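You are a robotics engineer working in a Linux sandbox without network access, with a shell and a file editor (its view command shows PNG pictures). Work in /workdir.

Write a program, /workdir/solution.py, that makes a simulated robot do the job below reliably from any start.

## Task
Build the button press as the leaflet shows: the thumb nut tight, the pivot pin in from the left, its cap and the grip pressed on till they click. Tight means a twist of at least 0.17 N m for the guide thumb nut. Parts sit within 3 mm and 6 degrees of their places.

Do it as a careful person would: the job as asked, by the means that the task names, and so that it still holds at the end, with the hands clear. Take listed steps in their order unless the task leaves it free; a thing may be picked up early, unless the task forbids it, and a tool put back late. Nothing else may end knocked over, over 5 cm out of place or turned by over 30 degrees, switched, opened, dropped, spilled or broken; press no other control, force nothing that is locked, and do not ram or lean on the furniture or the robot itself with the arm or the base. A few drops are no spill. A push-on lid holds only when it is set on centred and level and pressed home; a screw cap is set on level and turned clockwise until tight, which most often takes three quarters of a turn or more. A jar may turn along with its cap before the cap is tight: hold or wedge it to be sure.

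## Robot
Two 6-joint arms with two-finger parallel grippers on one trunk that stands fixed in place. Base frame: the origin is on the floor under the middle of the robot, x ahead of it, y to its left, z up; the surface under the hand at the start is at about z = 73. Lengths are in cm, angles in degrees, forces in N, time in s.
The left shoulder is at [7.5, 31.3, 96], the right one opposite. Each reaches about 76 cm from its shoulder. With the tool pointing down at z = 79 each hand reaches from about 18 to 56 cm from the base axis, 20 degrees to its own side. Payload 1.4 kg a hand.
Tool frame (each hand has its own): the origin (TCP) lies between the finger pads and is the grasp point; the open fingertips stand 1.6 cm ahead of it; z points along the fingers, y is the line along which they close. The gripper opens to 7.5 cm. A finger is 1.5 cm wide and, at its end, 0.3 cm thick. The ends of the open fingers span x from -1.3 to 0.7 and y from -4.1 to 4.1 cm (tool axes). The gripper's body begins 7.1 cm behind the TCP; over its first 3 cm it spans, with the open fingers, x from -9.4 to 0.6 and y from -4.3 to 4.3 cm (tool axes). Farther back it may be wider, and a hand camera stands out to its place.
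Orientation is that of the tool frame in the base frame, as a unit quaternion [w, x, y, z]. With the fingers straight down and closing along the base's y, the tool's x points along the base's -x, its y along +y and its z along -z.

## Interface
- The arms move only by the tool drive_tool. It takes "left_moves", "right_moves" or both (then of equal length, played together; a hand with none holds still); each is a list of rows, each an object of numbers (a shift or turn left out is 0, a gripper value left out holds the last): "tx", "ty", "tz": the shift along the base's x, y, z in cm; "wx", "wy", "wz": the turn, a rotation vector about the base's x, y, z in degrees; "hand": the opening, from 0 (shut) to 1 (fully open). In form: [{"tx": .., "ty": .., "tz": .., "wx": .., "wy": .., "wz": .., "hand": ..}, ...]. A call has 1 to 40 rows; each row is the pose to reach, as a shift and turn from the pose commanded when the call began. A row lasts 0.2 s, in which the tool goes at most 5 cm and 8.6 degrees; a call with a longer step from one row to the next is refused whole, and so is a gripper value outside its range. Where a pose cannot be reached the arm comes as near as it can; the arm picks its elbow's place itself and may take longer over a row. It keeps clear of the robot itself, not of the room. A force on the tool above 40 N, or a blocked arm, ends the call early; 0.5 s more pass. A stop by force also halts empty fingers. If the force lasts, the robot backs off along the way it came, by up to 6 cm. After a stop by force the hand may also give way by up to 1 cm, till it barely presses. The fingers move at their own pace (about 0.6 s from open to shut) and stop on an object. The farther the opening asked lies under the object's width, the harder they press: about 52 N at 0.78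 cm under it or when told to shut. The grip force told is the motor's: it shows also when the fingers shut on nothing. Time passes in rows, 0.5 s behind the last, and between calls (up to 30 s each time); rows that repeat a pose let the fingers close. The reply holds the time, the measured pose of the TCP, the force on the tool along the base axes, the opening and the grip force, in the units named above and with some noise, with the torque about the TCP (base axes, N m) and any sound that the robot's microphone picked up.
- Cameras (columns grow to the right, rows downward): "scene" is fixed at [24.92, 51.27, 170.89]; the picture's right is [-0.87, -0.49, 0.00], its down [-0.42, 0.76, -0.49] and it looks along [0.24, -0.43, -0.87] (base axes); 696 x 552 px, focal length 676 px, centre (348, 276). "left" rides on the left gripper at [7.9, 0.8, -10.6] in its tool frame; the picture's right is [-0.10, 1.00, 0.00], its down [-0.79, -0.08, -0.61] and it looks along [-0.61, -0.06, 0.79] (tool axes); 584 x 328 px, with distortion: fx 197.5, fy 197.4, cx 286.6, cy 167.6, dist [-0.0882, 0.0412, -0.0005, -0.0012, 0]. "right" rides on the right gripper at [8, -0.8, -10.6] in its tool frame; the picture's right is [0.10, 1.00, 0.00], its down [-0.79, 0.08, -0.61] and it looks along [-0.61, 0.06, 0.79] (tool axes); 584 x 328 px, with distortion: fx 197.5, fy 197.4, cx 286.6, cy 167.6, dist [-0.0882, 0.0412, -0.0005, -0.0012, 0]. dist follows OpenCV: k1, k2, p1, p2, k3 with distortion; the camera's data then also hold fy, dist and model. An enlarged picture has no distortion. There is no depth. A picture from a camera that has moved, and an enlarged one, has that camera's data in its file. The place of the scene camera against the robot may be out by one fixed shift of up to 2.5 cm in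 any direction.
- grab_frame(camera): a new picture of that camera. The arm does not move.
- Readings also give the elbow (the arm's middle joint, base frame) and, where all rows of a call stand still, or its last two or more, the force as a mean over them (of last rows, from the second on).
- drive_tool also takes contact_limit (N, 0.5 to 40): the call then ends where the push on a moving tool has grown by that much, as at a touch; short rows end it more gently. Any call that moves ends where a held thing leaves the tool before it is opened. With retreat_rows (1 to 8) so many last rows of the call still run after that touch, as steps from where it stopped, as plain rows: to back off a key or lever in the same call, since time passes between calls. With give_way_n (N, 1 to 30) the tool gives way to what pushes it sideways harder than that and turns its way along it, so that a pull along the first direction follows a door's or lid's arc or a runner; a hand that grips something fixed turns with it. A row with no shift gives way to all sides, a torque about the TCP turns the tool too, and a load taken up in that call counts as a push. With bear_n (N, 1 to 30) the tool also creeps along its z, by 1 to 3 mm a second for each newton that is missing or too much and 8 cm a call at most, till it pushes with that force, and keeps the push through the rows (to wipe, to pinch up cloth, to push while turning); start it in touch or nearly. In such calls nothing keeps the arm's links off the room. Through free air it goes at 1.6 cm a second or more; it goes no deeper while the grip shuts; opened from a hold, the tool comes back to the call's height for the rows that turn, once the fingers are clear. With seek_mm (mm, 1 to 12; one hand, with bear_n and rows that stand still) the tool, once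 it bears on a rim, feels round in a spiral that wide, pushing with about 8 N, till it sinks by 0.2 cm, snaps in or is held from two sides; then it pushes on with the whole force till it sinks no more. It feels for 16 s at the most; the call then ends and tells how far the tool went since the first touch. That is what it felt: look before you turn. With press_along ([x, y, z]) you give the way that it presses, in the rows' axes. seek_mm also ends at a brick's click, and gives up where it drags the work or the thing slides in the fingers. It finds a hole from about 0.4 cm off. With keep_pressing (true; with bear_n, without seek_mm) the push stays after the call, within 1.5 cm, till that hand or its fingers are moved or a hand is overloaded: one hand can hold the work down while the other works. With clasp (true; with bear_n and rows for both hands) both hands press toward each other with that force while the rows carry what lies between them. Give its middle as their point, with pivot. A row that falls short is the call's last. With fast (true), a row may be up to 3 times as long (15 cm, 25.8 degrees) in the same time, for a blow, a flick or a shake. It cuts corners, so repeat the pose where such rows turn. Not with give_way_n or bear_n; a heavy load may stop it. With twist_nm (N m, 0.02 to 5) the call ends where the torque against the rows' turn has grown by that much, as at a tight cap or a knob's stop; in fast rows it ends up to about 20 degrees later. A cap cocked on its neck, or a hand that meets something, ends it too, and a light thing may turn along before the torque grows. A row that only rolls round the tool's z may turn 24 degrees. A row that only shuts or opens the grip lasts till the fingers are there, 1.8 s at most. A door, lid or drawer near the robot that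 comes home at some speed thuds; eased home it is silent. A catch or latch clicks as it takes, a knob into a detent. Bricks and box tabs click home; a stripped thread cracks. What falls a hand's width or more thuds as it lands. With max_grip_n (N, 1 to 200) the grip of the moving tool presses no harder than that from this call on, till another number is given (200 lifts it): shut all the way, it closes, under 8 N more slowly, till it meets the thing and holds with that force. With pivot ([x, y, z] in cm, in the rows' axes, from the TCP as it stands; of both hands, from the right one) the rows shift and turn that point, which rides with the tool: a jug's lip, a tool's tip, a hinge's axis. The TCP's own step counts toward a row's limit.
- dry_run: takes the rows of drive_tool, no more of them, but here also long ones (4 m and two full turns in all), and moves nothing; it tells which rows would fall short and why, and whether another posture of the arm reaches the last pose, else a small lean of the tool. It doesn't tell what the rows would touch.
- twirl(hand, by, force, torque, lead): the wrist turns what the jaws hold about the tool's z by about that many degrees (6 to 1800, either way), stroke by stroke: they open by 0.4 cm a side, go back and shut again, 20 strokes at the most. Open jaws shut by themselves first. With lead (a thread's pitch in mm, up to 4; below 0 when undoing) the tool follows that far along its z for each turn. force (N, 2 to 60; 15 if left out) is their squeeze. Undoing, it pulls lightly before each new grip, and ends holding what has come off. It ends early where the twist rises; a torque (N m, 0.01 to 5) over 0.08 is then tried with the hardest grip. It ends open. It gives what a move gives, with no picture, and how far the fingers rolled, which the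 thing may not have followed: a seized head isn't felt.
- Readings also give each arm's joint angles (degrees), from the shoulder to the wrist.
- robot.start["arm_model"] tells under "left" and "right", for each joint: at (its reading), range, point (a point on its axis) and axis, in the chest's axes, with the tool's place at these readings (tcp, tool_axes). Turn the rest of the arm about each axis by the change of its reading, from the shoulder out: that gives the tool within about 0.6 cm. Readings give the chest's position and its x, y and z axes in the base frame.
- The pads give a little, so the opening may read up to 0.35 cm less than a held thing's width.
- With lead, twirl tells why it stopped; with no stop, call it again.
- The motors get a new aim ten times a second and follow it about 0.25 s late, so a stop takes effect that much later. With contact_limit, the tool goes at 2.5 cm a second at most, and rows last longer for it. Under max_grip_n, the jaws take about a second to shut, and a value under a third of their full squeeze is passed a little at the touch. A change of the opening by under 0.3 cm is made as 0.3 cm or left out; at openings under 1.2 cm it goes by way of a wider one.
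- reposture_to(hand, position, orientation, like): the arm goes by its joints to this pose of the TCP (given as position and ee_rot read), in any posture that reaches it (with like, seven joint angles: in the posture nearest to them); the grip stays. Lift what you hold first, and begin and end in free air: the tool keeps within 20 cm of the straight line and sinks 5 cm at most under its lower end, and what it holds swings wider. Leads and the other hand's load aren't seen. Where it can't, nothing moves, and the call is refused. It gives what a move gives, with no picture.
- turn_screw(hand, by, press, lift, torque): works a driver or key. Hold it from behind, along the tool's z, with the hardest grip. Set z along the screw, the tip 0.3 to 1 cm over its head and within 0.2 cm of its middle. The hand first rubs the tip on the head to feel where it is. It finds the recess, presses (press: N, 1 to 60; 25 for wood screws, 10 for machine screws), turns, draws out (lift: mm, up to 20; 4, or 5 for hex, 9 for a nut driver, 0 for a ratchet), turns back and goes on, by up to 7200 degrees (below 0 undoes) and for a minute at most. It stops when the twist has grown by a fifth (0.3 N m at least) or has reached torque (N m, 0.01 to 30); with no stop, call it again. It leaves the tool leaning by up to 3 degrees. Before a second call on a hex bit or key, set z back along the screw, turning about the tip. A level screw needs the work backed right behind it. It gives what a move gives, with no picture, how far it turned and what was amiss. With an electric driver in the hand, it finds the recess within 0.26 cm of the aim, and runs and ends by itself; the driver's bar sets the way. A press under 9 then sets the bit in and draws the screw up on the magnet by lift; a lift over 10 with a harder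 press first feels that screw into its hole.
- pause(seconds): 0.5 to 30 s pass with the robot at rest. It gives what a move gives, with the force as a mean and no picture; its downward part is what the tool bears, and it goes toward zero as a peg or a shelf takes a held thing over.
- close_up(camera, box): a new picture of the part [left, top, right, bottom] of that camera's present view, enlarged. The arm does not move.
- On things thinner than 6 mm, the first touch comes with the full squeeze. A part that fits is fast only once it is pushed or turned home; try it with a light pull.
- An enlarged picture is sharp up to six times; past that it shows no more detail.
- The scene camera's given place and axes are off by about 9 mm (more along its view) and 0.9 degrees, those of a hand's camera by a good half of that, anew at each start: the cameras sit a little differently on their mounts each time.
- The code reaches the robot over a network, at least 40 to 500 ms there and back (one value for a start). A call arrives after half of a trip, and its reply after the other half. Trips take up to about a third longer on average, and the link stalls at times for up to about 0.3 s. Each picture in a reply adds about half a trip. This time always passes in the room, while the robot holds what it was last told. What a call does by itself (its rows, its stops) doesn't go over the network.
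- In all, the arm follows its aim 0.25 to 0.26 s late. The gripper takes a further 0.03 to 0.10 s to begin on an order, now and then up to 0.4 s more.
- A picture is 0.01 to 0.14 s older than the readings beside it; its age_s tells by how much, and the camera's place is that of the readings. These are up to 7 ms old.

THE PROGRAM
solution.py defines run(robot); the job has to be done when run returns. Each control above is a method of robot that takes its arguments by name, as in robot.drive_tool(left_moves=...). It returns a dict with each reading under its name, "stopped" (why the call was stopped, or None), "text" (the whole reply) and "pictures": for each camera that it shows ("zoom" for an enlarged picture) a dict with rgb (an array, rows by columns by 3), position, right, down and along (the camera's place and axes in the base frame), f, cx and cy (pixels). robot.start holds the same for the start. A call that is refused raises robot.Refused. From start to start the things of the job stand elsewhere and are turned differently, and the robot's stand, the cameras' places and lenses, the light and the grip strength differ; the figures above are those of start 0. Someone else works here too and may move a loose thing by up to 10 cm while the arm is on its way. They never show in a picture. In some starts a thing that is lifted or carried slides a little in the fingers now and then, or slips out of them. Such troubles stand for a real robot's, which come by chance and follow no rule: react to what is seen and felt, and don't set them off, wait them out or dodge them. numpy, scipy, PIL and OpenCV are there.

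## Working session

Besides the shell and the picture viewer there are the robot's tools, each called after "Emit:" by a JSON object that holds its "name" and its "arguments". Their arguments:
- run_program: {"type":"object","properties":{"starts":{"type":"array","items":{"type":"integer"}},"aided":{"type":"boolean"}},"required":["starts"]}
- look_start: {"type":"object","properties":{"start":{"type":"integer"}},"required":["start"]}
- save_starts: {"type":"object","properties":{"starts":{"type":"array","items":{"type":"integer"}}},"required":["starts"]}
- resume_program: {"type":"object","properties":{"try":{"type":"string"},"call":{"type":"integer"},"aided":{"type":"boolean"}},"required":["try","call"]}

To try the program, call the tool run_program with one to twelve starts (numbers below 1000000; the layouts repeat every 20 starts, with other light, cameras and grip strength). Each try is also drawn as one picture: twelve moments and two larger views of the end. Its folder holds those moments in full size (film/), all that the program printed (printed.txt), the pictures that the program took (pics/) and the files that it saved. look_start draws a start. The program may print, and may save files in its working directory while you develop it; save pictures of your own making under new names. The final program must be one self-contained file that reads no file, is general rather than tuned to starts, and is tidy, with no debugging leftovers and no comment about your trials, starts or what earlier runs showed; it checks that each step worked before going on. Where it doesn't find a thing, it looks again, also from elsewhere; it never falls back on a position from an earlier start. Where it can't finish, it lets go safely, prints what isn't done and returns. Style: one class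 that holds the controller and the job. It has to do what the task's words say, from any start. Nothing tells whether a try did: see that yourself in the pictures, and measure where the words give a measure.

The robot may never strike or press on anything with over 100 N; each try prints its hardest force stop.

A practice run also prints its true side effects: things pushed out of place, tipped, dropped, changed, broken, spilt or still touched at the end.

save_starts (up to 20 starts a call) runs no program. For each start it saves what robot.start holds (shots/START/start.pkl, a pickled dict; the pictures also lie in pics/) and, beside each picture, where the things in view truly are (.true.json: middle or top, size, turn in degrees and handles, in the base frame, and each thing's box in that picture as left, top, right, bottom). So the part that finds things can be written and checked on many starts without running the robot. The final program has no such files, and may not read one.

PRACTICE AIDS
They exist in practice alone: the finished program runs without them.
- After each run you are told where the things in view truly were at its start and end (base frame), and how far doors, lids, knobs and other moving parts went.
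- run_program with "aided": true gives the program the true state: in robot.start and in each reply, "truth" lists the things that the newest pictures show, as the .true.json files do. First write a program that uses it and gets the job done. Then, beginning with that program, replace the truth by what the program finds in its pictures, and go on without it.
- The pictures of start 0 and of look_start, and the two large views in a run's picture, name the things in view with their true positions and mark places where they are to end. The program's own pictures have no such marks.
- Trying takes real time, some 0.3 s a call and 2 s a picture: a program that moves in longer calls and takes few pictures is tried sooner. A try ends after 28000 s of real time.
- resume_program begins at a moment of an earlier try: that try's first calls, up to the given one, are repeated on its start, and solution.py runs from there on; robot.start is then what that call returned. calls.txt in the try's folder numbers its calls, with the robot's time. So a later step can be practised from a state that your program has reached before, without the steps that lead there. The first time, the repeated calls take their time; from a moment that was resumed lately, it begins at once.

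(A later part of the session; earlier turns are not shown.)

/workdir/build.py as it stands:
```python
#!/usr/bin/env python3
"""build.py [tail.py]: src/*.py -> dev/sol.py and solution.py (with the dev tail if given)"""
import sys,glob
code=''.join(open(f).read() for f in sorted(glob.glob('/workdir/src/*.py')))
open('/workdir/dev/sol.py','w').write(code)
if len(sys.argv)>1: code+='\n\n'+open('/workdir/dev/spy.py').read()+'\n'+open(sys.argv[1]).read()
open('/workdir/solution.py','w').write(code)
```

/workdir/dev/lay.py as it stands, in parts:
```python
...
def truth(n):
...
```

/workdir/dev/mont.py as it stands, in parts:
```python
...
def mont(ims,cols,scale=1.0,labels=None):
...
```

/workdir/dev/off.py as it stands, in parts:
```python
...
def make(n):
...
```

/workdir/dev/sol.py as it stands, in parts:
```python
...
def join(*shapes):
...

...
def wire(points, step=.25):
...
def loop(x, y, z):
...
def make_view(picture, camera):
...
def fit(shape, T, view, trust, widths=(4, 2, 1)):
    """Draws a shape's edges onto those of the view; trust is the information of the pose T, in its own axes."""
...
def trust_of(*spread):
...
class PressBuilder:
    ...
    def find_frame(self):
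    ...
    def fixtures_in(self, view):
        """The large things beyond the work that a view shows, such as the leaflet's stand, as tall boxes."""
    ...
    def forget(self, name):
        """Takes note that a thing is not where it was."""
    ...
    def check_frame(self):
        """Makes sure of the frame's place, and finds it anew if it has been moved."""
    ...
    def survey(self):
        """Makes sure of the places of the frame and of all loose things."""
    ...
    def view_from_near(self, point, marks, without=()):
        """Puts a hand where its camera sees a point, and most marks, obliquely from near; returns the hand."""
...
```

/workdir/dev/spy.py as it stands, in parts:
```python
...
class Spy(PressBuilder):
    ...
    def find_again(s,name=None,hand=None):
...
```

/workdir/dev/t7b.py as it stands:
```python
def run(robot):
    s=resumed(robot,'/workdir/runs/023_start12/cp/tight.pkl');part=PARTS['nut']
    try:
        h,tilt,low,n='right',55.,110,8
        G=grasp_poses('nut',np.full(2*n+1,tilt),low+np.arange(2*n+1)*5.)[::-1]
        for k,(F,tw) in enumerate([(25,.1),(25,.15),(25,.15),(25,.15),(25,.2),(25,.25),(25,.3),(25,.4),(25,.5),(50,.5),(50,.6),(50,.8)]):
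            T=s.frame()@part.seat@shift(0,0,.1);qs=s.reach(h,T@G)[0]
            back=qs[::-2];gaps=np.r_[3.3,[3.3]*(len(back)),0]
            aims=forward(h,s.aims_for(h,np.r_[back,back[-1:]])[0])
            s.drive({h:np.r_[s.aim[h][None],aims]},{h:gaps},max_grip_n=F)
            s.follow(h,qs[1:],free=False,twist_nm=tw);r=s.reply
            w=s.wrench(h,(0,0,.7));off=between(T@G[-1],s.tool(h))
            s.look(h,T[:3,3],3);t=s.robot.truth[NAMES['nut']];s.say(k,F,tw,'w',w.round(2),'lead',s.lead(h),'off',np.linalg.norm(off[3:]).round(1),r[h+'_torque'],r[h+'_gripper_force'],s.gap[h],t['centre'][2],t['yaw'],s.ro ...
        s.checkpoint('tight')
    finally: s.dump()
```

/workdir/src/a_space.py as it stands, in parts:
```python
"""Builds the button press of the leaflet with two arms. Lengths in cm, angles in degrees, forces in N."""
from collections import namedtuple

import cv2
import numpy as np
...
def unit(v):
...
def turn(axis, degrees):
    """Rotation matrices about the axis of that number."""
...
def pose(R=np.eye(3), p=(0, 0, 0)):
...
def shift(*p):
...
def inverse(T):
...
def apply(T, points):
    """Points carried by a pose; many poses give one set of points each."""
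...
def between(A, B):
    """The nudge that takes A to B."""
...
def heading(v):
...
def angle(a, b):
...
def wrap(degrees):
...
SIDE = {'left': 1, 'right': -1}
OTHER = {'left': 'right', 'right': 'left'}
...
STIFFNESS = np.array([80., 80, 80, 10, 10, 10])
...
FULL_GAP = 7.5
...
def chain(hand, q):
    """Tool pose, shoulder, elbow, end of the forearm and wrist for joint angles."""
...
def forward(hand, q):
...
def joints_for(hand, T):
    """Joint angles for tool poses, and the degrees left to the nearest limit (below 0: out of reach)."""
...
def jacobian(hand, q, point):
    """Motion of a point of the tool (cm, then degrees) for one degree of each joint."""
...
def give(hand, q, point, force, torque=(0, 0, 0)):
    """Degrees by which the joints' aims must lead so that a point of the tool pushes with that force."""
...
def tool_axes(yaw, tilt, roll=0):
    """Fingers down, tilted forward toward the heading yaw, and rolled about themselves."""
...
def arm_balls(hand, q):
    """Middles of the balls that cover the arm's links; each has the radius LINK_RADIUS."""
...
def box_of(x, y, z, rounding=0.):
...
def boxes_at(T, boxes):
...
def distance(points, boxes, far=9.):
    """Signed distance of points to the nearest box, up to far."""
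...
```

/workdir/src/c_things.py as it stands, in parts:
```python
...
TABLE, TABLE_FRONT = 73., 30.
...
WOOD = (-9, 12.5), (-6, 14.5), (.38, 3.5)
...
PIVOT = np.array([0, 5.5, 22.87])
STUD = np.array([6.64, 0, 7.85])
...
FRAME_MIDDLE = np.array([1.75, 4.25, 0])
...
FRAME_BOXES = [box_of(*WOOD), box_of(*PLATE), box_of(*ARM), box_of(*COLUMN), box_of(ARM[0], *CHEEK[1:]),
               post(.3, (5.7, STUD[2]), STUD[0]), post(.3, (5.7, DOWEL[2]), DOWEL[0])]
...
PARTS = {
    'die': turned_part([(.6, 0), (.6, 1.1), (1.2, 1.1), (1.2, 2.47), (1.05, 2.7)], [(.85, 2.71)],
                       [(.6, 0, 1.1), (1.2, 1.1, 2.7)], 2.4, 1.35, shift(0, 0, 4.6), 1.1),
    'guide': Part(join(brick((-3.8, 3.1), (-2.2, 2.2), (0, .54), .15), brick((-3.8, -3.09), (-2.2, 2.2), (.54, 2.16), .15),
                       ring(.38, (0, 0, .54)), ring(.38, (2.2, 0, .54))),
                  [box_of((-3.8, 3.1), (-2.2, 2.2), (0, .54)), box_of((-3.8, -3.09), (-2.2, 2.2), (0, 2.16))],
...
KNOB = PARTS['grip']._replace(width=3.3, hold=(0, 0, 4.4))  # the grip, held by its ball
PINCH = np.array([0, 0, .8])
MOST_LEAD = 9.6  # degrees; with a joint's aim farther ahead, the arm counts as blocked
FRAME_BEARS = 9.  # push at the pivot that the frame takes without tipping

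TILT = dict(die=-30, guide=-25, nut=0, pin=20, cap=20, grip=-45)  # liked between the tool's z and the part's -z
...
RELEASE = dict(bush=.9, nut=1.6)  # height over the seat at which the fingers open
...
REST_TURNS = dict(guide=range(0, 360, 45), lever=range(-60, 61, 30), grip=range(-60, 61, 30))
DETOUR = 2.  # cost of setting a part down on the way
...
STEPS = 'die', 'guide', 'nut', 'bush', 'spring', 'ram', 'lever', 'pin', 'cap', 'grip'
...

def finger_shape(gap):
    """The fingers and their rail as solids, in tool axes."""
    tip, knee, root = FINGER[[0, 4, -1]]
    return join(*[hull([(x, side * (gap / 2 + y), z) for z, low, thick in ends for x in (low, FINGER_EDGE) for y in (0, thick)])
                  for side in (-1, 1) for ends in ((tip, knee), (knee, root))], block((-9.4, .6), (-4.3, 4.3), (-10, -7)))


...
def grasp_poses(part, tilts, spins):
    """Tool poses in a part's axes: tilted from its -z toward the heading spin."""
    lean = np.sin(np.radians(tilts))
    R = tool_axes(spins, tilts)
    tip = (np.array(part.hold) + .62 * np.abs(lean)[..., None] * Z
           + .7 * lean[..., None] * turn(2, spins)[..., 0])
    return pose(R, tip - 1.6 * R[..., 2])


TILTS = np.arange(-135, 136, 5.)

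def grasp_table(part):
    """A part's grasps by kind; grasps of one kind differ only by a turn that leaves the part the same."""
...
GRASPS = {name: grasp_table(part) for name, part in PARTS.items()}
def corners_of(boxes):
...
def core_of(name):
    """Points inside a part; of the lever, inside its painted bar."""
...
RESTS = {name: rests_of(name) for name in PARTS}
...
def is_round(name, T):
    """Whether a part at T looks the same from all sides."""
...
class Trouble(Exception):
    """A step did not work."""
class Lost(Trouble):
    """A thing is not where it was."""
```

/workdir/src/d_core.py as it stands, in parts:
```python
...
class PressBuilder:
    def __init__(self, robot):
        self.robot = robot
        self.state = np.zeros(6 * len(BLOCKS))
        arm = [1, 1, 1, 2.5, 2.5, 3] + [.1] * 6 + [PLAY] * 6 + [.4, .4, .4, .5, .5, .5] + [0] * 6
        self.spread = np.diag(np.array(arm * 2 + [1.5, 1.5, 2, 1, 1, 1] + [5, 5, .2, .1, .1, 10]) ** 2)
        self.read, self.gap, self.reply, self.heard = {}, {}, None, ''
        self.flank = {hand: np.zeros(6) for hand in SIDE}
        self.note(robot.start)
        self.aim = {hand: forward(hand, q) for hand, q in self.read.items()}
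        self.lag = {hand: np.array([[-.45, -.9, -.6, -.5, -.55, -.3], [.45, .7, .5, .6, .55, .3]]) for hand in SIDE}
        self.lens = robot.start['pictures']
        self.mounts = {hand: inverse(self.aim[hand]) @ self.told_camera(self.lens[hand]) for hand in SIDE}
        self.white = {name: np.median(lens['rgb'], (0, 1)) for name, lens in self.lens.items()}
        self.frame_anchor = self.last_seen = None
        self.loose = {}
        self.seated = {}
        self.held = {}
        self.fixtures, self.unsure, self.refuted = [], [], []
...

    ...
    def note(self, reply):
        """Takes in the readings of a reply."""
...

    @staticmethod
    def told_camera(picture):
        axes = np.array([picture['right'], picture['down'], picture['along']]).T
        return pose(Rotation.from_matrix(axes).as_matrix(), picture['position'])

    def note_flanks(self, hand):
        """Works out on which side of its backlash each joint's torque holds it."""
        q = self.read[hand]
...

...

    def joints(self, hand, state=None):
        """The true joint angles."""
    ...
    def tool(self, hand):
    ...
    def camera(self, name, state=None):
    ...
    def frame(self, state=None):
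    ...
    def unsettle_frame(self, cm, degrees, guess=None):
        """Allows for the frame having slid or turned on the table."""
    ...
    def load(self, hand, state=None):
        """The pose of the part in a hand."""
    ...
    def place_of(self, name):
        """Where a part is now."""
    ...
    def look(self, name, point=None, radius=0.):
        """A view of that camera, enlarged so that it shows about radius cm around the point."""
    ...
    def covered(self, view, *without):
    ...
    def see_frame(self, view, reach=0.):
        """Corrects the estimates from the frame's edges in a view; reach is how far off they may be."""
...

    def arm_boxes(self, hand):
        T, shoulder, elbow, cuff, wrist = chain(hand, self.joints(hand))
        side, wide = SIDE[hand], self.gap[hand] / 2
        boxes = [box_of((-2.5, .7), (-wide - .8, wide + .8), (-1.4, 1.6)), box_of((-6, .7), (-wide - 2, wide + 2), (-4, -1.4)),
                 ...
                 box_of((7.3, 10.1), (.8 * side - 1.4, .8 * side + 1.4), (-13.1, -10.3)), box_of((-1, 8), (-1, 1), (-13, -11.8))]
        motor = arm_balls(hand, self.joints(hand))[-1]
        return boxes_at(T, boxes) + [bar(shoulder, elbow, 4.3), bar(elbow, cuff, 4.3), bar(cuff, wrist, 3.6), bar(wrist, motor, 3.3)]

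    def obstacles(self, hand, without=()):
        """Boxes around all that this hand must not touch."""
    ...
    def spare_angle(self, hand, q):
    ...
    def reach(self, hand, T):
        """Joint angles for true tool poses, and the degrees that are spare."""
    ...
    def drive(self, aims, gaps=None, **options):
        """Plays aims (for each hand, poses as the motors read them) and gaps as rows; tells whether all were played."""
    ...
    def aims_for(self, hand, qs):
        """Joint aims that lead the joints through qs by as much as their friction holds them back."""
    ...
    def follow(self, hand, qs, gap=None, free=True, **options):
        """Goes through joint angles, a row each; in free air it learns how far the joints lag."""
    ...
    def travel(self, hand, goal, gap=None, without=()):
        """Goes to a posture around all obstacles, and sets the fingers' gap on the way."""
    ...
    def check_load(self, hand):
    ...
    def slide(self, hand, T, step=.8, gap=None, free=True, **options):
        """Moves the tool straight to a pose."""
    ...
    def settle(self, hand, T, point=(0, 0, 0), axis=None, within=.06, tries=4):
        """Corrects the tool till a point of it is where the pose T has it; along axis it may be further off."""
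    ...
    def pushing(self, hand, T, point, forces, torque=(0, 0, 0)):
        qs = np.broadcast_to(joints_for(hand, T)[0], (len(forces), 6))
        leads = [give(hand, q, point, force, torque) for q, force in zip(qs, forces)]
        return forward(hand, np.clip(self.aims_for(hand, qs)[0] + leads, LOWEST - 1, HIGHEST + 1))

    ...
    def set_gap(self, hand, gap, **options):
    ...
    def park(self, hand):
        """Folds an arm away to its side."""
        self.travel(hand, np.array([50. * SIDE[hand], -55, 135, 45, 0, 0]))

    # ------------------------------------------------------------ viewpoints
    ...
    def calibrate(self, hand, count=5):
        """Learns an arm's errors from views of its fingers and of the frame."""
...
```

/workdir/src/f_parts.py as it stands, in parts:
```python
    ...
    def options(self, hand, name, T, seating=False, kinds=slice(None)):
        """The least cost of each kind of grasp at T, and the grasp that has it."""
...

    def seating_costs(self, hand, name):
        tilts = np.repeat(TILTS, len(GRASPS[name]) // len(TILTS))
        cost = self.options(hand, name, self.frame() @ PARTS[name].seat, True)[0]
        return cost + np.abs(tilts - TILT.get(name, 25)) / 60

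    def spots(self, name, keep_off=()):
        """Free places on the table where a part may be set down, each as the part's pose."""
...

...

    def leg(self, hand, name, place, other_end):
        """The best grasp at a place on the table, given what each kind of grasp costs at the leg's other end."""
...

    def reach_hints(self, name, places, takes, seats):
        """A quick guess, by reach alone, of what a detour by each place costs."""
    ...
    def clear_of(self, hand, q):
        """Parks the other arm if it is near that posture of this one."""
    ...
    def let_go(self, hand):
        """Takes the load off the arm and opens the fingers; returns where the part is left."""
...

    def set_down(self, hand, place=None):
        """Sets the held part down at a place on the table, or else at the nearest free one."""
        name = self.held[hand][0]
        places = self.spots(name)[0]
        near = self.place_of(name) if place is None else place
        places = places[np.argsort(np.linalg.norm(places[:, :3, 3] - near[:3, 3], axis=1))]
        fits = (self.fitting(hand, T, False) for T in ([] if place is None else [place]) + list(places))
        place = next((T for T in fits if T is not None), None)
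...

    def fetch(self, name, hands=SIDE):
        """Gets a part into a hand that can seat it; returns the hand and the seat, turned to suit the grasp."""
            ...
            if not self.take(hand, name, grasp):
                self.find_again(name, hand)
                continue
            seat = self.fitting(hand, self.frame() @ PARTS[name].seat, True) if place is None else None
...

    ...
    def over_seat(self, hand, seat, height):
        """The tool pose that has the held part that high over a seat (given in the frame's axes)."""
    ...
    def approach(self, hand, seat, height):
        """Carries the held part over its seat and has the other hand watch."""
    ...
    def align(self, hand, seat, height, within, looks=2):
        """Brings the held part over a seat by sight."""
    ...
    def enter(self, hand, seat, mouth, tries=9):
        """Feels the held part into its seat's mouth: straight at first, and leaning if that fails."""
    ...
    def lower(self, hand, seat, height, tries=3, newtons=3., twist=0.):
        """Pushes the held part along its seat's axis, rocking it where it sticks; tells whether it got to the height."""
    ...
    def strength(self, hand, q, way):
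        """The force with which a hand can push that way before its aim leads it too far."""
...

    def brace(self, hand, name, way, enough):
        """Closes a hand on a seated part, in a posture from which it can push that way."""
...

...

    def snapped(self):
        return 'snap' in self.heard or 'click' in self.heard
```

```bash
cd /workdir; cat > src/g_haul.py <<'EOF'

    # ------------------------------------------------------------ hauling the frame to where both hands can work on it

    def in_the_way(self, frames, name):
        """How near a loose part comes to the base of the frame at each of its poses."""
        corners = corners_of(boxes_at(self.loose[name], PARTS[name].boxes))
        corners[:, 2] = self.level() + 2
        return distance(apply(inverse(frames), np.unique(corners.round(1), axis=0)), [box_of(*WOOD[:2], (-9, 20))]).min(-1)

    def haul_way(self):
        """Stances on the frame's way home: clear of what must stay, and past as few loose parts as may be."""
        start = stance_of(self.frame())
        staying = [*self.fixtures, *boxes_at(self.loose['block'], PARTS['block'].boxes), box_of((0, TABLE_FRONT), (-99, 99), (0, 99))]
        parts = [name for name in self.loose if name != 'block']

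        def costs(ways):
            stances = np.concatenate([np.linspace(ways[:, i], ways[:, i + 1], 8, axis=1) for i in range(3)], 1)
            frames = frame_at(stances, self.level())
            tight = np.maximum(3 - distance(apply(frames, BASE_RIM), staying, 3.).min(-1), 0)
            swept = sum(np.clip(4 - self.in_the_way(frames, name).min(1), 0, 1.5) for name in parts)
            far = np.maximum(np.hypot(stances[..., 0] - 6, 30 - np.abs(stances[..., 1])) - 52, 0).mean(1)
            off = np.c_[ways[:, -1, :2] - HOME[:2], wrap(ways[:, -1, 2] - HOME[2])] / HOME_SPREAD
            length = np.linalg.norm(np.diff(ways, axis=1) * STANCE_CM, axis=2).sum(1)
            return (tight ** 3).mean(1) * 3 + tight.max(1) + swept + far / 3 + 2 * (off ** 4).sum(1) + (off ** 2).sum(1) + length / 8

        swing, found = wrap(HOME[2] - start[2]), []
        for degrees in [swing, swing, swing - 360 * np.sign(swing) * (abs(swing) > 140)]:
            way = np.linspace(start, [*HOME[:2], start[2] + degrees], 4)
            for width in (8, 6, 5, 4, 3, 2, 2, 1, 1):
                ways = way + self.random.normal(size=(150, 4, 3)) * width / STANCE_CM * [[0], [1], [1], [.4]] * self.random.random((150, 4, 1))
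                ways[0] = way
                cost = costs(ways)
                way = ways[cost.argmin()]
            found.append((cost.min(), way))
        way = min(found, key=lambda entry: entry[0])[1]
        marks = np.r_[0, np.cumsum(np.linalg.norm(np.diff(way, axis=0) * STANCE_CM, axis=1) + 1e-9)]
        return np.array([np.interp(np.linspace(0, marks[-1], 2 + int(marks[-1])), marks, column) for column in way.T]).T

    def haul_loads(self, hand, frames, grasp):
        """For each step from one pose of the frame to the next: the easiest wrench on it, and its share of what the hand bears."""
        feet = apply(frames, FEET)
        wrenches, efforts = [], []
        for before, T, at, to in zip(frames, frames @ grasp, feet, feet[1:]):
            q = joints_for(hand, T)[0]
            forces = np.r_[[-Z], Z - FRICTION * unit(to - at)]
            arms = np.r_[[apply(before, FRAME_MIDDLE + .8 * Y)], at] - T[:3, 3]
            choices = -FOOT_LOADS @ np.c_[forces, np.cross(arms, forces) / 100]
            J = jacobian(hand, q, (0, 0, 0))
            leads = np.degrees(choices @ np.r_[np.degrees(J[:3]) / 100, J[3:]] / STIFFNESS)
            shares = np.c_[leads / MOST_LEAD, choices[:, 3:] @ T[:3, :3] / GRASP_BEARS]
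            effort = (shares ** 6).sum(1) ** (1 / 6) + (self.spare_angle(hand, q + leads) < 0)
            wrenches.append(choices[effort.argmin()])
            efforts.append(effort.min())
        return np.array(wrenches), np.array(efforts)

    def haul_grasp(self, way):
        """The hand and the grasp on the frame that take it farthest along a way with ease, and how many stances that is."""
        frames, plans = frame_at(way[:41], self.level()), []
        for hand in SIDE:
            q, spare = self.reach(hand, frames[:, None] @ HAUL_GRASPS)
            q_back, spare_back = self.reach(hand, frames[0] @ HAUL_GRASPS @ shift(0, 0, -4))
            able = np.logical_and.accumulate((spare > 3) & (np.abs(q[..., 4]) < 65) & (spare_back > 2))
            others = self.obstacles(hand, ['arm', 'frame'])
            for i in np.flatnonzero(able[1]):
                if self.room(hand, np.array([q[0, i], q_back[i]]), 7., boxes_at(frames[0], FRAME_BOXES))[0].min() > .3:
                    count = np.logical_and.accumulate(able[:, i] & (self.room(hand, q[:, i], 7., others)[1] > 1)).sum()
                    if count > 1:
                        efforts = np.repeat(self.haul_loads(hand, frames[:count:2] if count > 2 else frames[:2], HAUL_GRASPS[i])[1], 2)
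                        steps = np.arange(1, count)
                        worst = np.maximum.accumulate(np.resize(np.r_[efforts, efforts[-1]], count - 1))
                        cost = worst + 1.5 * np.maximum(worst - .85, 0) + 2.5 * (1 / steps - 1 / len(way)) + self.random.random() / 20
                        plans.append((cost.min(), hand, HAUL_GRASPS[i], steps[cost.argmin()] + 1))
        if not plans:
            raise Trouble('no hand reaches the frame')
        return min(plans, key=lambda plan: plan[0])[1:]

    def haul(self, way):
        """Takes the frame by its top, bears part of its weight and slides it some way."""
        hand, grasp, count = self.haul_grasp(way)
        before = self.frame()
        q = self.reach(hand, before @ grasp @ shift(0, 0, -4))[0]
        self.clear_of(hand, q)
        self.travel(hand, q, 7.)
        if not self.see_frame(self.look(hand, apply(before, (0, 3, 17)), 11), 1.) or np.abs(between(before, self.frame())).max() > 2.5:
            return
        self.slide(hand, self.frame() @ grasp, 1.)
        self.settle(hand, self.frame() @ grasp, within=.2)
        self.set_gap(hand, 0, max_grip_n=200)
        if abs(self.gap[hand] - 3.75) < .5:
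            self.drag(hand, way[:count] + np.outer(.7 ** np.arange(count), stance_gap(way[0], stance_of(self.frame()))))
        self.follow(hand, self.joints(hand)[None], free=False)
        self.set_gap(hand, FULL_GAP)
        self.slide(hand, self.tool(hand) @ shift(0, 0, -3), 1., free=False)

    def drag(self, hand, way):
        """Slides the held frame through stances, aiming farther ahead where it lags."""
        grasp, level = inverse(self.frame()) @ self.tool(hand), self.level()
        wrenches = self.haul_loads(hand, frame_at(way, level), grasp)[0]
        rows = [(0, wrenches[0] * share) for share in (.3, .6, .85)] + list(enumerate(wrenches, 1))
        rows += rows[-1:] * 5
        ahead, here = np.zeros(3), way[0]
        for first in range(0, len(rows), 7):
            steps, loads = map(np.array, zip(*rows[first:first + 7]))
            done = self.push(hand, frame_at(way[steps] + ahead, level) @ grasp, (0, 0, 0), loads[:, :3], loads[:, 3:])
            T = self.tool(hand)
            R = turn(2, heading(T[:3, 1]) - heading(grasp[:3, 1]))
            here = stance_of(pose(R, T[:3, 3] - R @ grasp[:3, 3]))
            behind = stance_gap(here, way[steps[-1]])
            if not done or np.linalg.norm(behind * STANCE_CM) > 4.5 or self.gap[hand] < 3:
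                break
            ahead += .6 * behind
        if done:
            self.push(hand, self.tool(hand), (0, 0, 0), np.outer([.6, .3, 0], loads[-1, :3]), np.outer([.6, .3, 0], loads[-1, 3:]))
        self.unsettle_frame(1.5, 5, frame_at(here, level))

    def clear_away(self, name, keep_off=()):
        """Sets a loose part down at a free place where it is easy to take."""
        hand, grasp, place = self.plan(name, SIDE, 0, keep_off)
        if self.take(hand, name, grasp):
            self.set_down(hand, place, keep_off)

    def bring_home(self):
        """Brings the frame to where both hands can work on it, and first clears its way."""
        way = None
        for _ in range(25):
            here = stance_of(self.frame())
            if (np.abs(stance_gap(here, HOME)) < .8 * HOME_SPREAD).all():
                return
            if way is None or np.linalg.norm(stance_gap(here, way) * STANCE_CM, axis=1).min() > 3.5:
                way = self.haul_way()
            way = way[np.linalg.norm(stance_gap(here, way) * STANCE_CM, axis=1).argmin():]
            if len(way) < 3:
                return
            frames = frame_at(way, self.level())
            hindering = [name for name in self.loose if name != 'block' and self.hinders(frames, name)]
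            try:
                if hindering:
                    self.clear_away(hindering[0], [box for T in frames[::-2] for box in boxes_at(T, FRAME_BOXES[:1])])
                else:
                    self.haul(way)
            except Trouble as trouble:
                self.recover(trouble)
            self.survey()
        raise Trouble('the frame could not be brought within reach')

    def hinders(self, frames, name):
        near = self.in_the_way(frames, name)
        return near.min() < min(2.5, near[0] - .3) or near[-1] < 2.5
EOF
cat > src/h_job.py <<'EOF'

    # ------------------------------------------------------------ the steps of the leaflet

    def leave(self, hand):
        """Leaves the held part at its seat and draws the hand back."""
        name = self.held[hand][0]
        self.let_go(hand)
        self.seated[name] = PARTS[name].seat
        self.slide(hand, self.tool(hand) @ shift(0, 0, -2.5), .6)

    def insert(self, name):
        """Puts a part into its hole or over its stud."""
        hand, seat = self.fetch(name, ['left'] if name == 'pin' else SIDE)
        self.approach(hand, seat, PARTS[name].depth)
        self.enter(hand, seat, PARTS[name].depth)
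        if not self.lower(hand, seat, RELEASE.get(name, 0.), 4, twist=4 * (name == 'guide')):
            raise Trouble(f'the {name} sticks')
        self.leave(hand)

    def put_spring(self, name):
        hand, seat = self.fetch(name)
        self.approach(hand, seat, 0)
        self.align(hand, seat, .35, .07, 3)
        self.stroke(hand, seat, [(rows, 0, 0, -.1, 0, 0, 0, 0, 0, -.7) for rows in (3, 2)])
        self.leave(hand)

    def put_ram(self, name):
        """The ram passes through the spring, which stands loose, and then into the bush."""
        hand, seat = self.fetch(name)
        self.approach(hand, seat, PARTS[name].depth)
        self.align(hand, seat, 9.6, .1, 3)
        self.stroke(hand, seat, [(6, 0, 0, 7.2, 0, 0, 0, 0, 0, 0)])
        self.align(hand, seat, 7.1, .07)
        self.stroke(hand, seat, [(5, 0, 0, 5.5, 0, 0, 0, 0, 0, -1.5)])
        if not self.lower(hand, seat, .3, 4, 2):
            raise Trouble('the ram sticks')
        self.leave(hand)

    def put_lever(self, name):
        """The lever dips into the fork with one edge first, and is laid down with its hole in line with the fork's."""
        hand, seat = self.fetch(name)
        self.approach(hand, seat, PARTS[name].depth)
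        for side in (1, -1, 1, -1):
            self.align(hand, seat, 2.9, .1)
            keys = [(3, -.2, 2.8, 8, 0, 0), (4, -.2, 2.2, 8, 0, 1), (4, 0, 2, 8, 1.5, 1), (5, 0, 1.6, 0, .7, 1), (4, 0, .6, 0, 0, .5)]
            if self.stroke(hand, seat, [(rows, side * x, 0, z, 0, side * lean, 0, side * push, 0, -press)
                                        for rows, x, z, lean, push, press in keys])[2] < 1.6:
                self.align(hand, seat, .25, .06, 3)
                self.stroke(hand, seat, [(rows, 0, 0, -.1, 0, 0, 0, 0, 0, 0) for rows in (3, 2)])
                return self.leave(hand)
            self.slide(hand, self.over_seat(hand, seat, 3.2), .4, free=False)
        raise Trouble('the lever does not go into the fork')

    def put_cap(self, name):
        """The left hand backs the pin while the right one puts the cap on its end."""
        hand, seat = self.fetch(name, ['right'])
        self.approach(hand, seat, PARTS[name].depth)
        self.align(hand, seat, 1.6, .1)
        across = self.frame()[:3, 0]
        self.brace('left', 'pin', across, 32)
        self.enter(hand, seat, PARTS[name].depth)
        self.lower(hand, seat, .1)
        if self.press(hand, -across, 'left', across, lambda force: force - 2, (14, 20, 26)):
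            self.fast.add(name)
        self.leave(hand)
        self.unhand('left')

    def unhand(self, hand):
        self.follow(hand, self.joints(hand)[None], free=False)
        self.set_gap(hand, self.gap[hand] + 1.4)
        self.slide(hand, self.tool(hand) @ shift(0, 0, -2.5), .6)

    def snap_cap(self):
        """Squeezes the pin's head and the cap between the fingers of one hand."""
        grasps = pose(tool_axes(*np.meshgrid([90, -90], np.arange(-60, 76, 5.))), PIVOT + .2 * X).reshape(-1, 4, 4) @ shift(-PINCH)
        hand, grasp = self.best_of({hand: self.grasp_worth(hand, grasps, FULL_GAP, ['pin', 'cap', 'arm']) for hand in SIDE}, grasps)
        self.go_over(hand, grasp, FULL_GAP, 3.5)
        for back in (2.2, 0):
            self.see_frame(self.look(hand, apply(self.frame(), PIVOT), 7))
            self.slide(hand, self.frame() @ grasp @ shift(0, 0, -back), .4, free=back > 0)
            if back:
                self.settle(hand, self.frame() @ grasp @ shift(0, 0, -back), (0, 0, 1.6), self.tool(hand)[:3, 2], .05, 6)
        self.heard = ''
        if np.linalg.norm((self.frame() @ grasp - self.tool(hand))[:3, 3]) < .6:
            self.set_gap(hand, 0, max_grip_n=200)
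            self.note(self.robot.pause(seconds=.5))
        snapped = self.snapped()
        self.set_gap(hand, FULL_GAP)
        self.slide(hand, self.tool(hand) @ shift(0, 0, -3), .5)
        return snapped

    def snap_grip(self):
        """One hand pushes the grip along the rod while the other holds the base down, lest the frame tip."""
        back = self.frame()[:3, 1]
        knob = PARTS['grip'].seat @ grasp_table(KNOB).reshape(-1, 4, 4)
        ends = []
        for hand in SIDE:
            pushes = self.grasp_worth(hand, knob, KNOB.width + 1.2, ['grip', 'arm'], back, 48)
            holds = self.grasp_worth(OTHER[hand], BASE_HOLDS @ shift(0, 0, -.5), 0, ['arm'], -Z, 42)
            for i in np.argsort(-pushes)[:12]:
                boxes = self.arm_boxes(hand, self.reach(hand, self.frame() @ knob[i])[0])
                apart = self.room(OTHER[hand], self.reach(OTHER[hand], self.frame() @ BASE_HOLDS)[0], 0, boxes)[1] > 1.5
                ends.append((pushes[i] + (holds * apart).max(), hand, knob[i], BASE_HOLDS[(holds * apart).argmax()]))
        _, hand, grasp, hold = max(ends, key=lambda end: end[0])
        helper = OTHER[hand]
        self.park(hand)
        self.go_over(helper, hold, 0, 2)
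        self.slide(helper, self.frame() @ hold @ shift(0, 0, -.2), .5)
        self.push(helper, self.frame() @ hold, FINGERTIP, np.outer([1, 3, 3], -Z))
        self.go_over(hand, grasp, KNOB.width + 1.4, 2.5)
        self.close_on(hand, grasp, KNOB.width)
        snapped = self.press(hand, back, helper, -Z, lambda force: 1.3 * force - 7, (22, 27, 31, 35, 39, 43))
        self.unhand(hand)
        self.slide(helper, shift(0, 0, 2.5) @ self.tool(helper), .6)
        return snapped

    def nut_strokes(self):
        """The hand, and its grasps on the nut from the start of a stroke to its end."""
        T, plans = self.frame() @ PARTS['nut'].seat @ shift(0, 0, .25), []
        for hand in SIDE:
            cost = self.costs(hand, 'nut', T, GRASPS['nut'], True)
            for count in range(4, 12):
                worst = np.max([np.roll(cost, -k, 1) for k in range(count + 1)], 0) + np.abs(TILTS)[:, None] / 90 - count / 6
                tilt, spin = np.unravel_index(worst.argmin(), worst.shape)
                plans.append((worst.min(), hand, TILTS[tilt], spin * 10 - 180 + np.arange(2 * count, -1, -1) * 5.))
        cost, hand, tilt, spins = min(plans, key=lambda plan: plan[0])
        if not np.isfinite(cost):
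            raise Trouble('there is no room to turn the nut')
        return hand, inverse(self.frame()) @ T @ grasp_poses(PARTS['nut'], np.full(len(spins), tilt), spins)

    def tighten_nut(self):
        """Turns the nut down stroke by stroke till it twice stands a twist well over the one asked for."""
        hand, grasps = self.nut_strokes()
        wide = PARTS['nut'].width + .8
        self.go_over(hand, grasps[-1], wide + .4, 2.5)
        self.slide(hand, self.frame() @ grasps[-1], .6)
        stops = 0
        for stroke in range(int(3600 / (5 * len(grasps)))):
            qs = self.reach(hand, self.frame() @ grasps)[0]
            back = forward(hand, self.aims_for(hand, np.r_[self.joints(hand)[None], qs[::-2], qs[:1]])[0])
            self.drive({hand: back}, {hand: np.r_[[wide] * (len(back) - 1), 0]}, max_grip_n=50 if stops else 25)
            if abs(self.gap[hand] - PARTS['nut'].width) > .45:
                break
            done = self.follow(hand, qs[1:], free=False, twist_nm=FIRM_TWIST if stops else .15)
            early = np.linalg.norm(between(self.frame() @ grasps[-1], self.tool(hand))[3:]) > 2.5 * len(grasps) - 5
            stops = 0 if done else stops + (early or not stops)
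            if stops > 2:
                break
            if stroke % 8 == 7:
                self.see_frame(self.look(hand, apply(self.frame(), STUD), 9))
        self.unhand(hand)
        return stops > 2

    def see_seated(self, name):
        """Looks at a part that was left at its seat; returns how high over it the part is, or None if it is not there."""
        part, marks = PARTS[name], apply(self.place_of(name), core_of(name))
        point = apply(self.place_of(name), np.array(part.hold) * [0, 0, 1])
        marks = marks[distance(marks, boxes_at(self.frame(), FRAME_BOXES)) > .1]
        for attempt in range(3):
            hand = self.view_from_near(point, marks, [*self.seated])
            if not self.see_frame(self.look(hand, point, 9), 1.):
                continue
            T, view = self.place_of(name), self.covered(self.look(hand, point, 3.5 + 2 * (name in ('lever', 'guide'))), name)
            trust = trust_of(.15, .15, .4, 2, 2, 2)
            match = max((fit(part.shape, T @ shift(0, 0, rise), view, trust, (6, 3, 1)) for rise in np.arange(0, 1.3, .2)), key=lambda m: m.score)
            off = between(T, match.pose)
            if match.score > .38 and match.count > 25 and np.abs(off[:2]).max() < .3:
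                return off[2]

    def do_step(self, name):
        """Puts a part on, checks it and makes it fast."""
        if name not in self.seated:
            dict(spring=self.put_spring, ram=self.put_ram, lever=self.put_lever, cap=self.put_cap).get(name, self.insert)(name)
        height = self.see_seated(name)
        if height is None or height > (.9 if name == 'nut' else .3):
            self.forget(name)
            raise Lost(f'the {name} is not at its place')
        fasten = dict(nut=self.tighten_nut, cap=self.snap_cap, grip=self.snap_grip).get(name)
        if fasten and name not in self.fast and not fasten():
            raise Trouble(f'the {name} is not fast')
        self.fast.add(name)

    def recover(self, trouble):
        """Frees the hands after a step that did not work."""
        print('trying again, as', trouble)
        for hand in SIDE:
            if hand in self.held:
                self.withdraw(hand)
                self.set_down(hand)
            elif self.gap[hand] > .5 and self.reply.get(hand + '_gripper_force', 0) > 5:
                self.unhand(hand)

    def withdraw(self, hand):
        """Draws the held part out of its seat, if it is in it."""
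        part = PARTS[self.held[hand][0]]
        seat = self.frame() @ part.seat
        off = apply(inverse(seat), self.load(hand)[:3, 3])
        if np.hypot(*off[:2]) < 1.5 and -1 < off[2] < part.depth + .7:
            self.slide(hand, shift(seat[:3, 2] * (part.depth + 1 - off[2])) @ self.tool(hand), .4, free=False)
            self.check_load(hand)

    def get_ready(self):
        """Finds the frame and what stands around, learns the arms' errors and finds the parts."""
        self.fixtures = [box_of((TABLE_FRONT, 120), (-40, 25), (TABLE, TABLE + 24))]
        for hand in SIDE:
            self.travel(hand, np.array([80. * SIDE[hand], -70, 145, 15, 0, 0]))
        self.find_frame()
        view = self.look('scene')
        self.fixtures = self.fixtures_in(view)
        for hand in SIDE:
            self.calibrate(hand)
            self.park(hand)
        self.fixtures = self.fixtures_in(self.look('scene'))
        self.survey()
        self.fixtures = self.fixtures_in(self.look('scene'))

    def persist(self, task, *arguments, tries=6):
        """Does a task, and after trouble frees the hands, looks around and tries again."""
        trouble = None
        for _ in range(tries):
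            try:
                if trouble:
                    self.recover(trouble)
                    self.survey()
                return task(*arguments)
            except Trouble as new:
                trouble = new
        raise trouble

    def build(self):
        try:
            self.get_ready()
            for name in STEPS:
                self.persist(self.survey)
                if name == STEPS[0]:
                    self.persist(self.bring_home)
                self.persist(self.do_step, name)
            print('The press is built.')
        except (Trouble, self.robot.Refused) as trouble:
            print(f'Stopped, as {trouble}. Not done:', ', '.join(name for name in STEPS if name not in self.fast))
        for hand in SIDE:
            self.park(hand)


def run(robot):
    PressBuilder(robot).build()
EOF
python - <<'EOF'
p='src/c_things.py';s=open(p).read()
s=s.replace('''FRAME_BEARS = 9.  # push at the pivot that the frame takes without tipping
''','''FINGERTIP = np.array([0, 0, 1.6])
FIRM_TWIST = .3  # N m

# A stance is the x and y of the frame's middle and its heading; at home both hands reach every seat.
HOME, HOME_SPREAD = np.array([47., -9, -85]), np.array([3.5, 6, 8])
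STANCE_CM = np.array([1, 1, .2])
BASE_RIM = wire(loop(*WOOD[:2], 2), 2.5)['edges'][:, :3]
FEET = np.array(loop((-7.5, 11), (-4.5, 13), 0)[:4])
FRAME_WEIGHT, FRICTION, PAYLOAD = 25., .9, 14.
FOOT_LOADS = np.array([(FRAME_WEIGHT, *loads) for loads in product((0, 1.5, 3, 5.5, 8), repeat=4)
                       if 0 <= FRAME_WEIGHT - sum(loads) <= PAYLOAD])
GRASP_BEARS = np.array([1.6, .45, 1.6])  # N m about the tool's axes
HAUL_GRASPS = np.array([pose(tool_axes(spin, tilt), at) for tilt in range(-20, 81, 10)
                        for at, spins in (((0, 5.5, 21), (0, 90, 180, -90)), ((0, .2, 15.8), (90, -90))) for spin in spins])
BASE_HOLDS = np.array([pose(tool_axes(spin, tilt, roll), (x, y, WOOD[2][1])) @ shift(-FINGERTIP) for spin in range(0, 181, 30)
                       for x, y in ((-7, -4.5), (-2, -4.8), (6, -4.8), (11, -4.8)) for tilt in (0, 15, 30) for roll in (-45, 0, 45)])
''')
s=s.replace('''def finger_shape(gap):''','''def frame_at(stances, level):
    at = np.concatenate([stances[..., :2], 0 * stances[..., 2:] + level], -1)
    return pose(turn(2, stances[..., 2]), at) @ shift(-FRAME_MIDDLE)


def stance_of(T):
    return np.r_[apply(T, FRAME_MIDDLE)[:2], heading(T[:3, 0])]


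def stance_gap(start, end):
    gap = end - start
    return np.concatenate([gap[..., :2], wrap(gap[..., 2:])], -1)


def finger_shape(gap):''')
s=s.replace('''    tip = (np.array(part.hold) + .62 * np.abs(lean)[..., None] * Z
           + .7 * lean[..., None] * turn(2, spins)[..., 0])
''','''    far_end = min(part.height - part.hold[2] - .25, 1.7)
    rise = np.where(np.abs(tilts) <= 90, .62 * np.abs(lean), far_end + (.62 - far_end) * np.abs(lean))
    tip = np.array(part.hold) + rise[..., None] * Z + .7 * lean[..., None] * turn(2, spins)[..., 0]
''')
s=s.replace("TILTS = np.arange(-135, 136, 5.)","TILTS = np.r_[-180:-100:10., -100:100:5., 100:180:10.]")
open(p,'w').write(s)
p='src/a_space.py';s=open(p).read()
s=s.replace("from collections import namedtuple\n","from collections import namedtuple\nfrom itertools import product\n")
open(p,'w').write(s)
p='src/d_core.py';s=open(p).read()
s=s.replace("""        leads = [give(hand, q, point, force, torque) for q, force in zip(qs, forces)]
""","""        leads = [give(hand, q, point, *load) for q, *load in zip(qs, forces, np.broadcast_to(torque, (len(qs), 3)))]
""")
s=s.replace("""    def arm_boxes(self, hand):
        T, shoulder, elbow, cuff, wrist = chain(hand, self.joints(hand))
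""","""    def arm_boxes(self, hand, q=None):
        q = self.joints(hand) if q is None else q
        T, shoulder, elbow, cuff, wrist = chain(hand, q)
""").replace("motor = arm_balls(hand, self.joints(hand))[-1]","motor = arm_balls(hand, q)[-1]")
s=s.replace("        self.seated = {}\n","        self.seated, self.fast = {}, set()\n")
s=s.replace("""        self.travel(hand, np.array([50. * SIDE[hand], -55, 135, 45, 0, 0]))
""","""        folded = np.array([50. * SIDE[hand], -55, 135, 45, 0, 0])
        if np.abs(self.joints(hand) - folded).max() > 8:
            self.travel(hand, folded)
""")
open(p,'w').write(s)
p='src/f_parts.py';s=open(p).read()
a=s.index("    def spots(");b=s.index("    def leg(")
s=s[:a]+'''    def spots(self, name, keep_off=(), any_way=False):
        """Free places on the table where a part may be set down, each as the part's pose, and the room around them."""
        grid = np.array([(x, y, self.level()) for x in range(33, 62, 3) for y in range(-58, 41, 3)], float)
        boxes = self.obstacles('left', [name, 'arm'])[1:] + list(keep_off)
        rests = [pose(turn(2, heading(self.frame()[:3, 0]) + a)) @ rest for rest in RESTS[name][:None if any_way else 1]
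                 for a in ([0] if is_round(name, rest) else REST_TURNS.get(name, range(0, 360, 45)))]
        places = np.array([shift(grid) @ rest for rest in rests]).reshape(-1, 4, 4)
        points = apply(places, corners_of(PARTS[name].boxes))
        free = np.minimum(distance(points, boxes).min(1), 3 + points[..., 0].min(1) - TABLE_FRONT)
        return places[free > 3.5], free[free > 3.5]

    def plan(self, name, hands=SIDE, detour=DETOUR, keep_off=None):
        """The first leg of the best way to a part's seat: hand, grasp, and a place to set it down on the way or None.

        With keep_off, the part is only to be moved to a handy place outside those boxes."""
        takes = {hand: self.options(hand, name, self.loose[name]) for hand in SIDE}
        seats = {hand: self.seating_costs(hand, name) if keep_off is None else self.liking(name) for hand in hands}
        plans = [((takes[hand][0] + seat).min(), hand, takes[hand][1][(takes[hand][0] + seat).argmin()], None)
                 for hand, seat in seats.items() if keep_off is None] + [(np.inf,)]
        least = detour + min(cost.min() for cost, _ in takes.values()) + min(seat.min() for seat in seats.values())
        for any_way in (False, True):
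            places, free = self.spots(name, keep_off or (), any_way)
            ranks = self.reach_hints(name, places, takes, seats) - free / 9 + self.random.random(len(free))
            for tried, place in enumerate(places[np.argsort(ranks)][:40]):
                if min(plan[0] for plan in plans) < least + .7 + .1 * tried:
                    break
                onward = min(self.leg(hand, name, place, seat)[0] for hand, seat in seats.items())
                for hand, (take, grasps) in takes.items() if np.isfinite(onward) else ():
                    cost, kind, grasp = self.leg(hand, name, place, take)
                    plans.append((detour + cost + onward, hand, grasps[kind], place @ grasp @ inverse(grasps[kind])))
            best = min(plans, key=lambda plan: plan[0])
            if np.isfinite(best[0]):
                return best[1:]
        if keep_off is None:
            return self.plan(name, SIDE, 0, ())
        raise Trouble(f'there is no way to take the {name}')

'''+s[b:]
s=s.replace('''    def seating_costs(self, hand, name):
        tilts = np.repeat(TILTS, len(GRASPS[name]) // len(TILTS))
        cost = self.options(hand, name, self.frame() @ PARTS[name].seat, True)[0]
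        return cost + np.abs(tilts - TILT.get(name, 25)) / 60
''','''    @staticmethod
    def liking(name):
        return np.abs(np.repeat(TILTS, len(GRASPS[name]) // len(TILTS)) - TILT.get(name, 25)) / 60

    def seating_costs(self, hand, name):
        return self.options(hand, name, self.frame() @ PARTS[name].seat, True)[0] + self.liking(name)
''')
s=s.replace('''    def set_down(self, hand, place=None):
        """Sets the held part down at a place on the table, or else at the nearest free one."""
        name = self.held[hand][0]
        places = self.spots(name)[0]
        near = self.place_of(name) if place is None else place
        places = places[np.argsort(np.linalg.norm(places[:, :3, 3] - near[:3, 3], axis=1))]
''','''    def set_down(self, hand, place=None, keep_off=()):
        """Sets the held part down at a place on the table, or else at the nearest free one."""
        name = self.held[hand][0]
        places = self.spots(name, keep_off, True)[0]
        near = self.place_of(name) if place is None else place
        laid_out = np.abs(places[:, 2, 2] - RESTS[name][0][2, 2]) < .1
        places = places[np.argsort(np.linalg.norm(places[:, :3, 3] - near[:3, 3], axis=1) - 25 * laid_out)][:300]
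''')
s=s.replace("                self.find_again(name, hand)\n","                self.survey()\n")
a=s.index("    def brace(");b=s.index("    def snapped(")
s=s[:a]+'''    def grasp_worth(self, hand, grasps, gap, without, way=None, enough=20):
        """For tool poses in the frame's axes: how well the hand gets there and pushes that way; 0 where it can't."""
        q, spare = self.reach(hand, np.array([self.frame() @ grasps @ shift(0, 0, -back) for back in (0, 2.5)]))
        able, worth = np.flatnonzero((spare.min(0) > 3) & (np.abs(q[0, :, 4]) < 72)), np.zeros(len(grasps))
        for i, room in zip(able, self.room(hand, q[:, able], gap, self.obstacles(hand, without))[0].min(0) if len(able) else ()):
            if room > -.1:
                force = enough if way is None else min(self.strength(hand, q[0, i], way), enough)
                worth[i] = force + 6 * min(room, 1) + min(spare[:, i].min(), 12) / 4 + self.random.random()
        return worth

    @staticmethod
    def best_of(worths, grasps):
        hand = max(worths, key=lambda hand: worths[hand].max())
        if worths[hand].max() < 15:
            raise Trouble('no hand can take hold of the press')
        return hand, grasps[worths[hand].argmax()]

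    def go_over(self, hand, grasp, gap, back, alone=True):
        """Brings a hand to back cm short of a tool pose in the frame's axes, and looks at the frame from there."""
        q = self.reach(hand, self.frame() @ grasp @ shift(0, 0, -back))[0]
        if alone:
            self.clear_of(hand, q)
        self.travel(hand, q, gap)
        point = apply(self.frame() @ grasp, PINCH)
        if not self.see_frame(self.look(hand, point, 10), .5) and not self.see_frame(self.look(hand, point, 20), 2.):
            self.check_frame()

    def close_on(self, hand, grasp, width):
        self.slide(hand, self.frame() @ grasp, .7)
        self.settle(hand, self.frame() @ grasp, PINCH, within=.1)
        self.set_gap(hand, 0, max_grip_n=200)
        if abs(self.gap[hand] - width) > .5:
            raise Trouble(f'the {hand} hand did not get hold')

    def brace(self, hand, name, way, enough):
        """Closes a hand on a seated part, in a posture from which it can push that way."""
        part = PARTS[name]
        grasps = part.seat @ GRASPS[name].reshape(-1, 4, 4)
        grasp = self.best_of({hand: self.grasp_worth(hand, grasps, part.width + 1.2, [name], way, enough)}, grasps)[1]
        self.go_over(hand, grasp, part.width + 1.4, 2.5, False)
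        self.close_on(hand, grasp, part.width)

    def press(self, hand, way, helper, counter, share, levels):
        """One hand pushes ever harder, and the other with a share of that the counter way; tells whether it snapped."""
        starts = {arm: self.tool(arm) for arm in SIDE}
        most = self.strength(helper, self.joints(helper), counter)
        self.heard = ''
        for level in levels:
            forces = level * np.array([.2, .45, .7, .9, 1, 1, 1, .75, .5, .25, 0, 0])
            holds = np.clip(share(np.maximum(forces, np.roll(forces, -1) * (forces > 0))), 0, most)
            self.drive({hand: self.pushing(hand, starts[hand], PINCH, np.outer(forces, way)),
                        helper: self.pushing(helper, starts[helper], PINCH, np.outer(holds, counter))})
            if self.snapped() or max(np.linalg.norm((self.tool(arm) - starts[arm])[:3, 3]) for arm in SIDE) > 2.5:
                break
        return self.snapped()

'''+s[b:]
open(p,'w').write(s)
p='src/h_job.py';s=open(p).read()
s=s.replace("self.go_over(hand, grasp, KNOB.width + 1.4, 2.5)","self.go_over(hand, grasp, KNOB.width + 1.4, 2.5, False)")
open(p,'w').write(s)
EOF
python build.py; cat > /tmp/h.py <<'EOF'
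import sys;sys.path.insert(0,'/workdir/dev')
from off import *
from multiprocessing import Pool
def one(n):
    cv2.setNumThreads(1)
    s=make(n);s.missing=lambda:[];t0=time.time()
    v=dict(make_view(s.lens['scene'],s.camera('scene')),name='scene');s.fixtures=s.fixtures_in(v)
    way=s.haul_way();t1=time.time();F=frame_at(way,73.);hind=[k for k in s.loose if k!='block' and s.hinders(F,k)]
    txt=f'{n} {way[0].round()} -> {way[-1].round(1)} len {len(way)} {t1-t0:.0f}s blk {s.in_the_way(F,"block").min():.1f} {hind} '
    im=np.full((330,240,3),255,np.uint8);P=lambda p:np.int32(np.c_[(p[:,0]-20)*3,(45-p[:,1])*3])
    for b in s.fixtures: cv2.fillPoly(im,[P(apply(b.pose,np.array(loop(*np.c_[-b.half,b.half][:2],0))))],(200,200,200))
    for i,T in enumerate(F[::-3][::-1]): cv2.polylines(im,[P(apply(T,np.array(loop(*WOOD[:2],0))))],True,(0,200-4*i,0))
    cv2.polylines(im,[P(apply(F[-1],np.array(loop(*WOOD[:2],0))))],True,(255,0,0),2)
    for k,T in s.loose.items():
        cv2.fillPoly(im,[cv2.convexHull(P(corners_of(boxes_at(T,PARTS[k].boxes))))],(0,0,255) if k in hind else (0,0,0))
    for k in hind: del s.loose[k]
    while len(way)>2:
        s.frame_anchor=frame_at(way[0],73.)
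        try: h,g,c=s.haul_grasp(way)
        except Trouble as e: txt+=str(e);break
        w,e=s.haul_loads(h,frame_at(way[:c],73.),g);txt+=f'| {h[0]} z{g[2,3]:.0f} t{angle(g[:3,2],-Z):.0f} n{c} e{e.max():.2f} ';way=way[c-1:]
    return txt+f' {time.time()-t1:.0f}s',im
from mont import mont
R=Pool(2).map(one,range(20),1);print('\n'.join(r[0] for r in R));cv2.imwrite('/tmp/a.png',mont([r[1] for r in R],7,1,[str(i) for i in range(20)]))
EOF
export OMP_NUM_THREADS=1 OPENBLAS_NUM_THREADS=1; time python /tmp/h.py
```

```text
multiprocessing.pool.RemoteTraceback: 
"""
Traceback (most recent call last):
  File "/tmp/h.py", line 8, in one
    way=s.haul_way();t1=time.time();F=frame_at(way,73.);hind=[k for k in s.loose if k!='block' and s.hinders(F,k)]
  File "<string>", line 1987, in haul_way
KeyError: 'block'
"""

The above exception was the direct cause of the following exception:

Traceback (most recent call last):
  File "/tmp/h.py", line 24, in <module>
    R=Pool(2).map(one,range(20),1);print('\n'.join(r[0] for r in R));cv2.imwrite('/tmp/a.png',mont([r[1] for r in R],7,1,[str(i) for i in range(20)]))
KeyError: 'block'

real	0m10.383s
user	0m18.533s
sys	0m0.826s
```

```bash
cd /workdir; cat dev/lay.py | head -24; ls shots | wc -l; python - <<'EOF'
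import sys;sys.path.insert(0,'/workdir/dev')
from lay import truth
for n in range(20):
    t=truth(n);m=[k for k in ('lower die','edge guide','guide thumb nut','guide bush','return spring','press ram','press lever','pivot pin','pivot cap','lever grip','die block') if k not in t]
    if m: print(n,m)
EOF
```

```text
import json,glob,numpy as np,cv2
def truth(n):
    T={}
    for f in sorted(glob.glob(f'/workdir/shots/{n}/pics/*.true.json')):
        d=json.load(open(f));d=d if isinstance(d,list) else d.get('things',d)
        for t in d: T[t['name']]=t
    return T
if __name__=='__main__':
    from mont import mont
    ims=[]
    for n in range(20):
        T=truth(n);im=np.full((230,390,3),255,np.uint8)
        P=lambda p:(int((60-p[1])*3),int((95-p[0])*3))
        for k,t in T.items():
            c=t.get('centre',t.get('middle'));s=t['size'];a=np.radians(t.get('yaw',t.get('turn',0)) or 0)
            R=np.array([[np.cos(a),-np.sin(a)],[np.sin(a),np.cos(a)]])
            pts=np.array([P(c[:2]+R@np.array([x*s[0],y*s[1]])/2) for x,y in[(-1,-1),(1,-1),(1,1),(-1,1)]])
            col={'press frame':(0,140,0),'die block':(0,100,200),'press lever':(0,0,255)}.get(k,(0,0,0))
            cv2.polylines(im,[pts],True,col,1)
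            if k=='press frame': cv2.line(im,P(c),P(c[:2]+R@[0,-10]),col,2)
            elif k!='die block': cv2.putText(im,k.split()[-1][:3],P(c),0,.35,(200,0,0),1)
        for y in(-30,30): cv2.ellipse(im,P((6,y)),(159,159),0,180,360,(200,200,200),1)
        cv2.putText(im,str(n),(3,15),0,.6,(0,0,255),2);cv2.rectangle(im,(0,0),(389,229),(0,0,0),1);ims.append(im)
    cv2.imwrite('/tmp/a.png',mont(ims,4));print(sorted({k for n in range(20) for k in truth(n)}));print(truth(0)['press frame'])
20
2 ['die block']
4 ['die block']
5 ['die block']
6 ['die block']
8 ['pivot cap']
11 ['die block']
15 ['die block']
16 ['die block']
19 ['die block']
```

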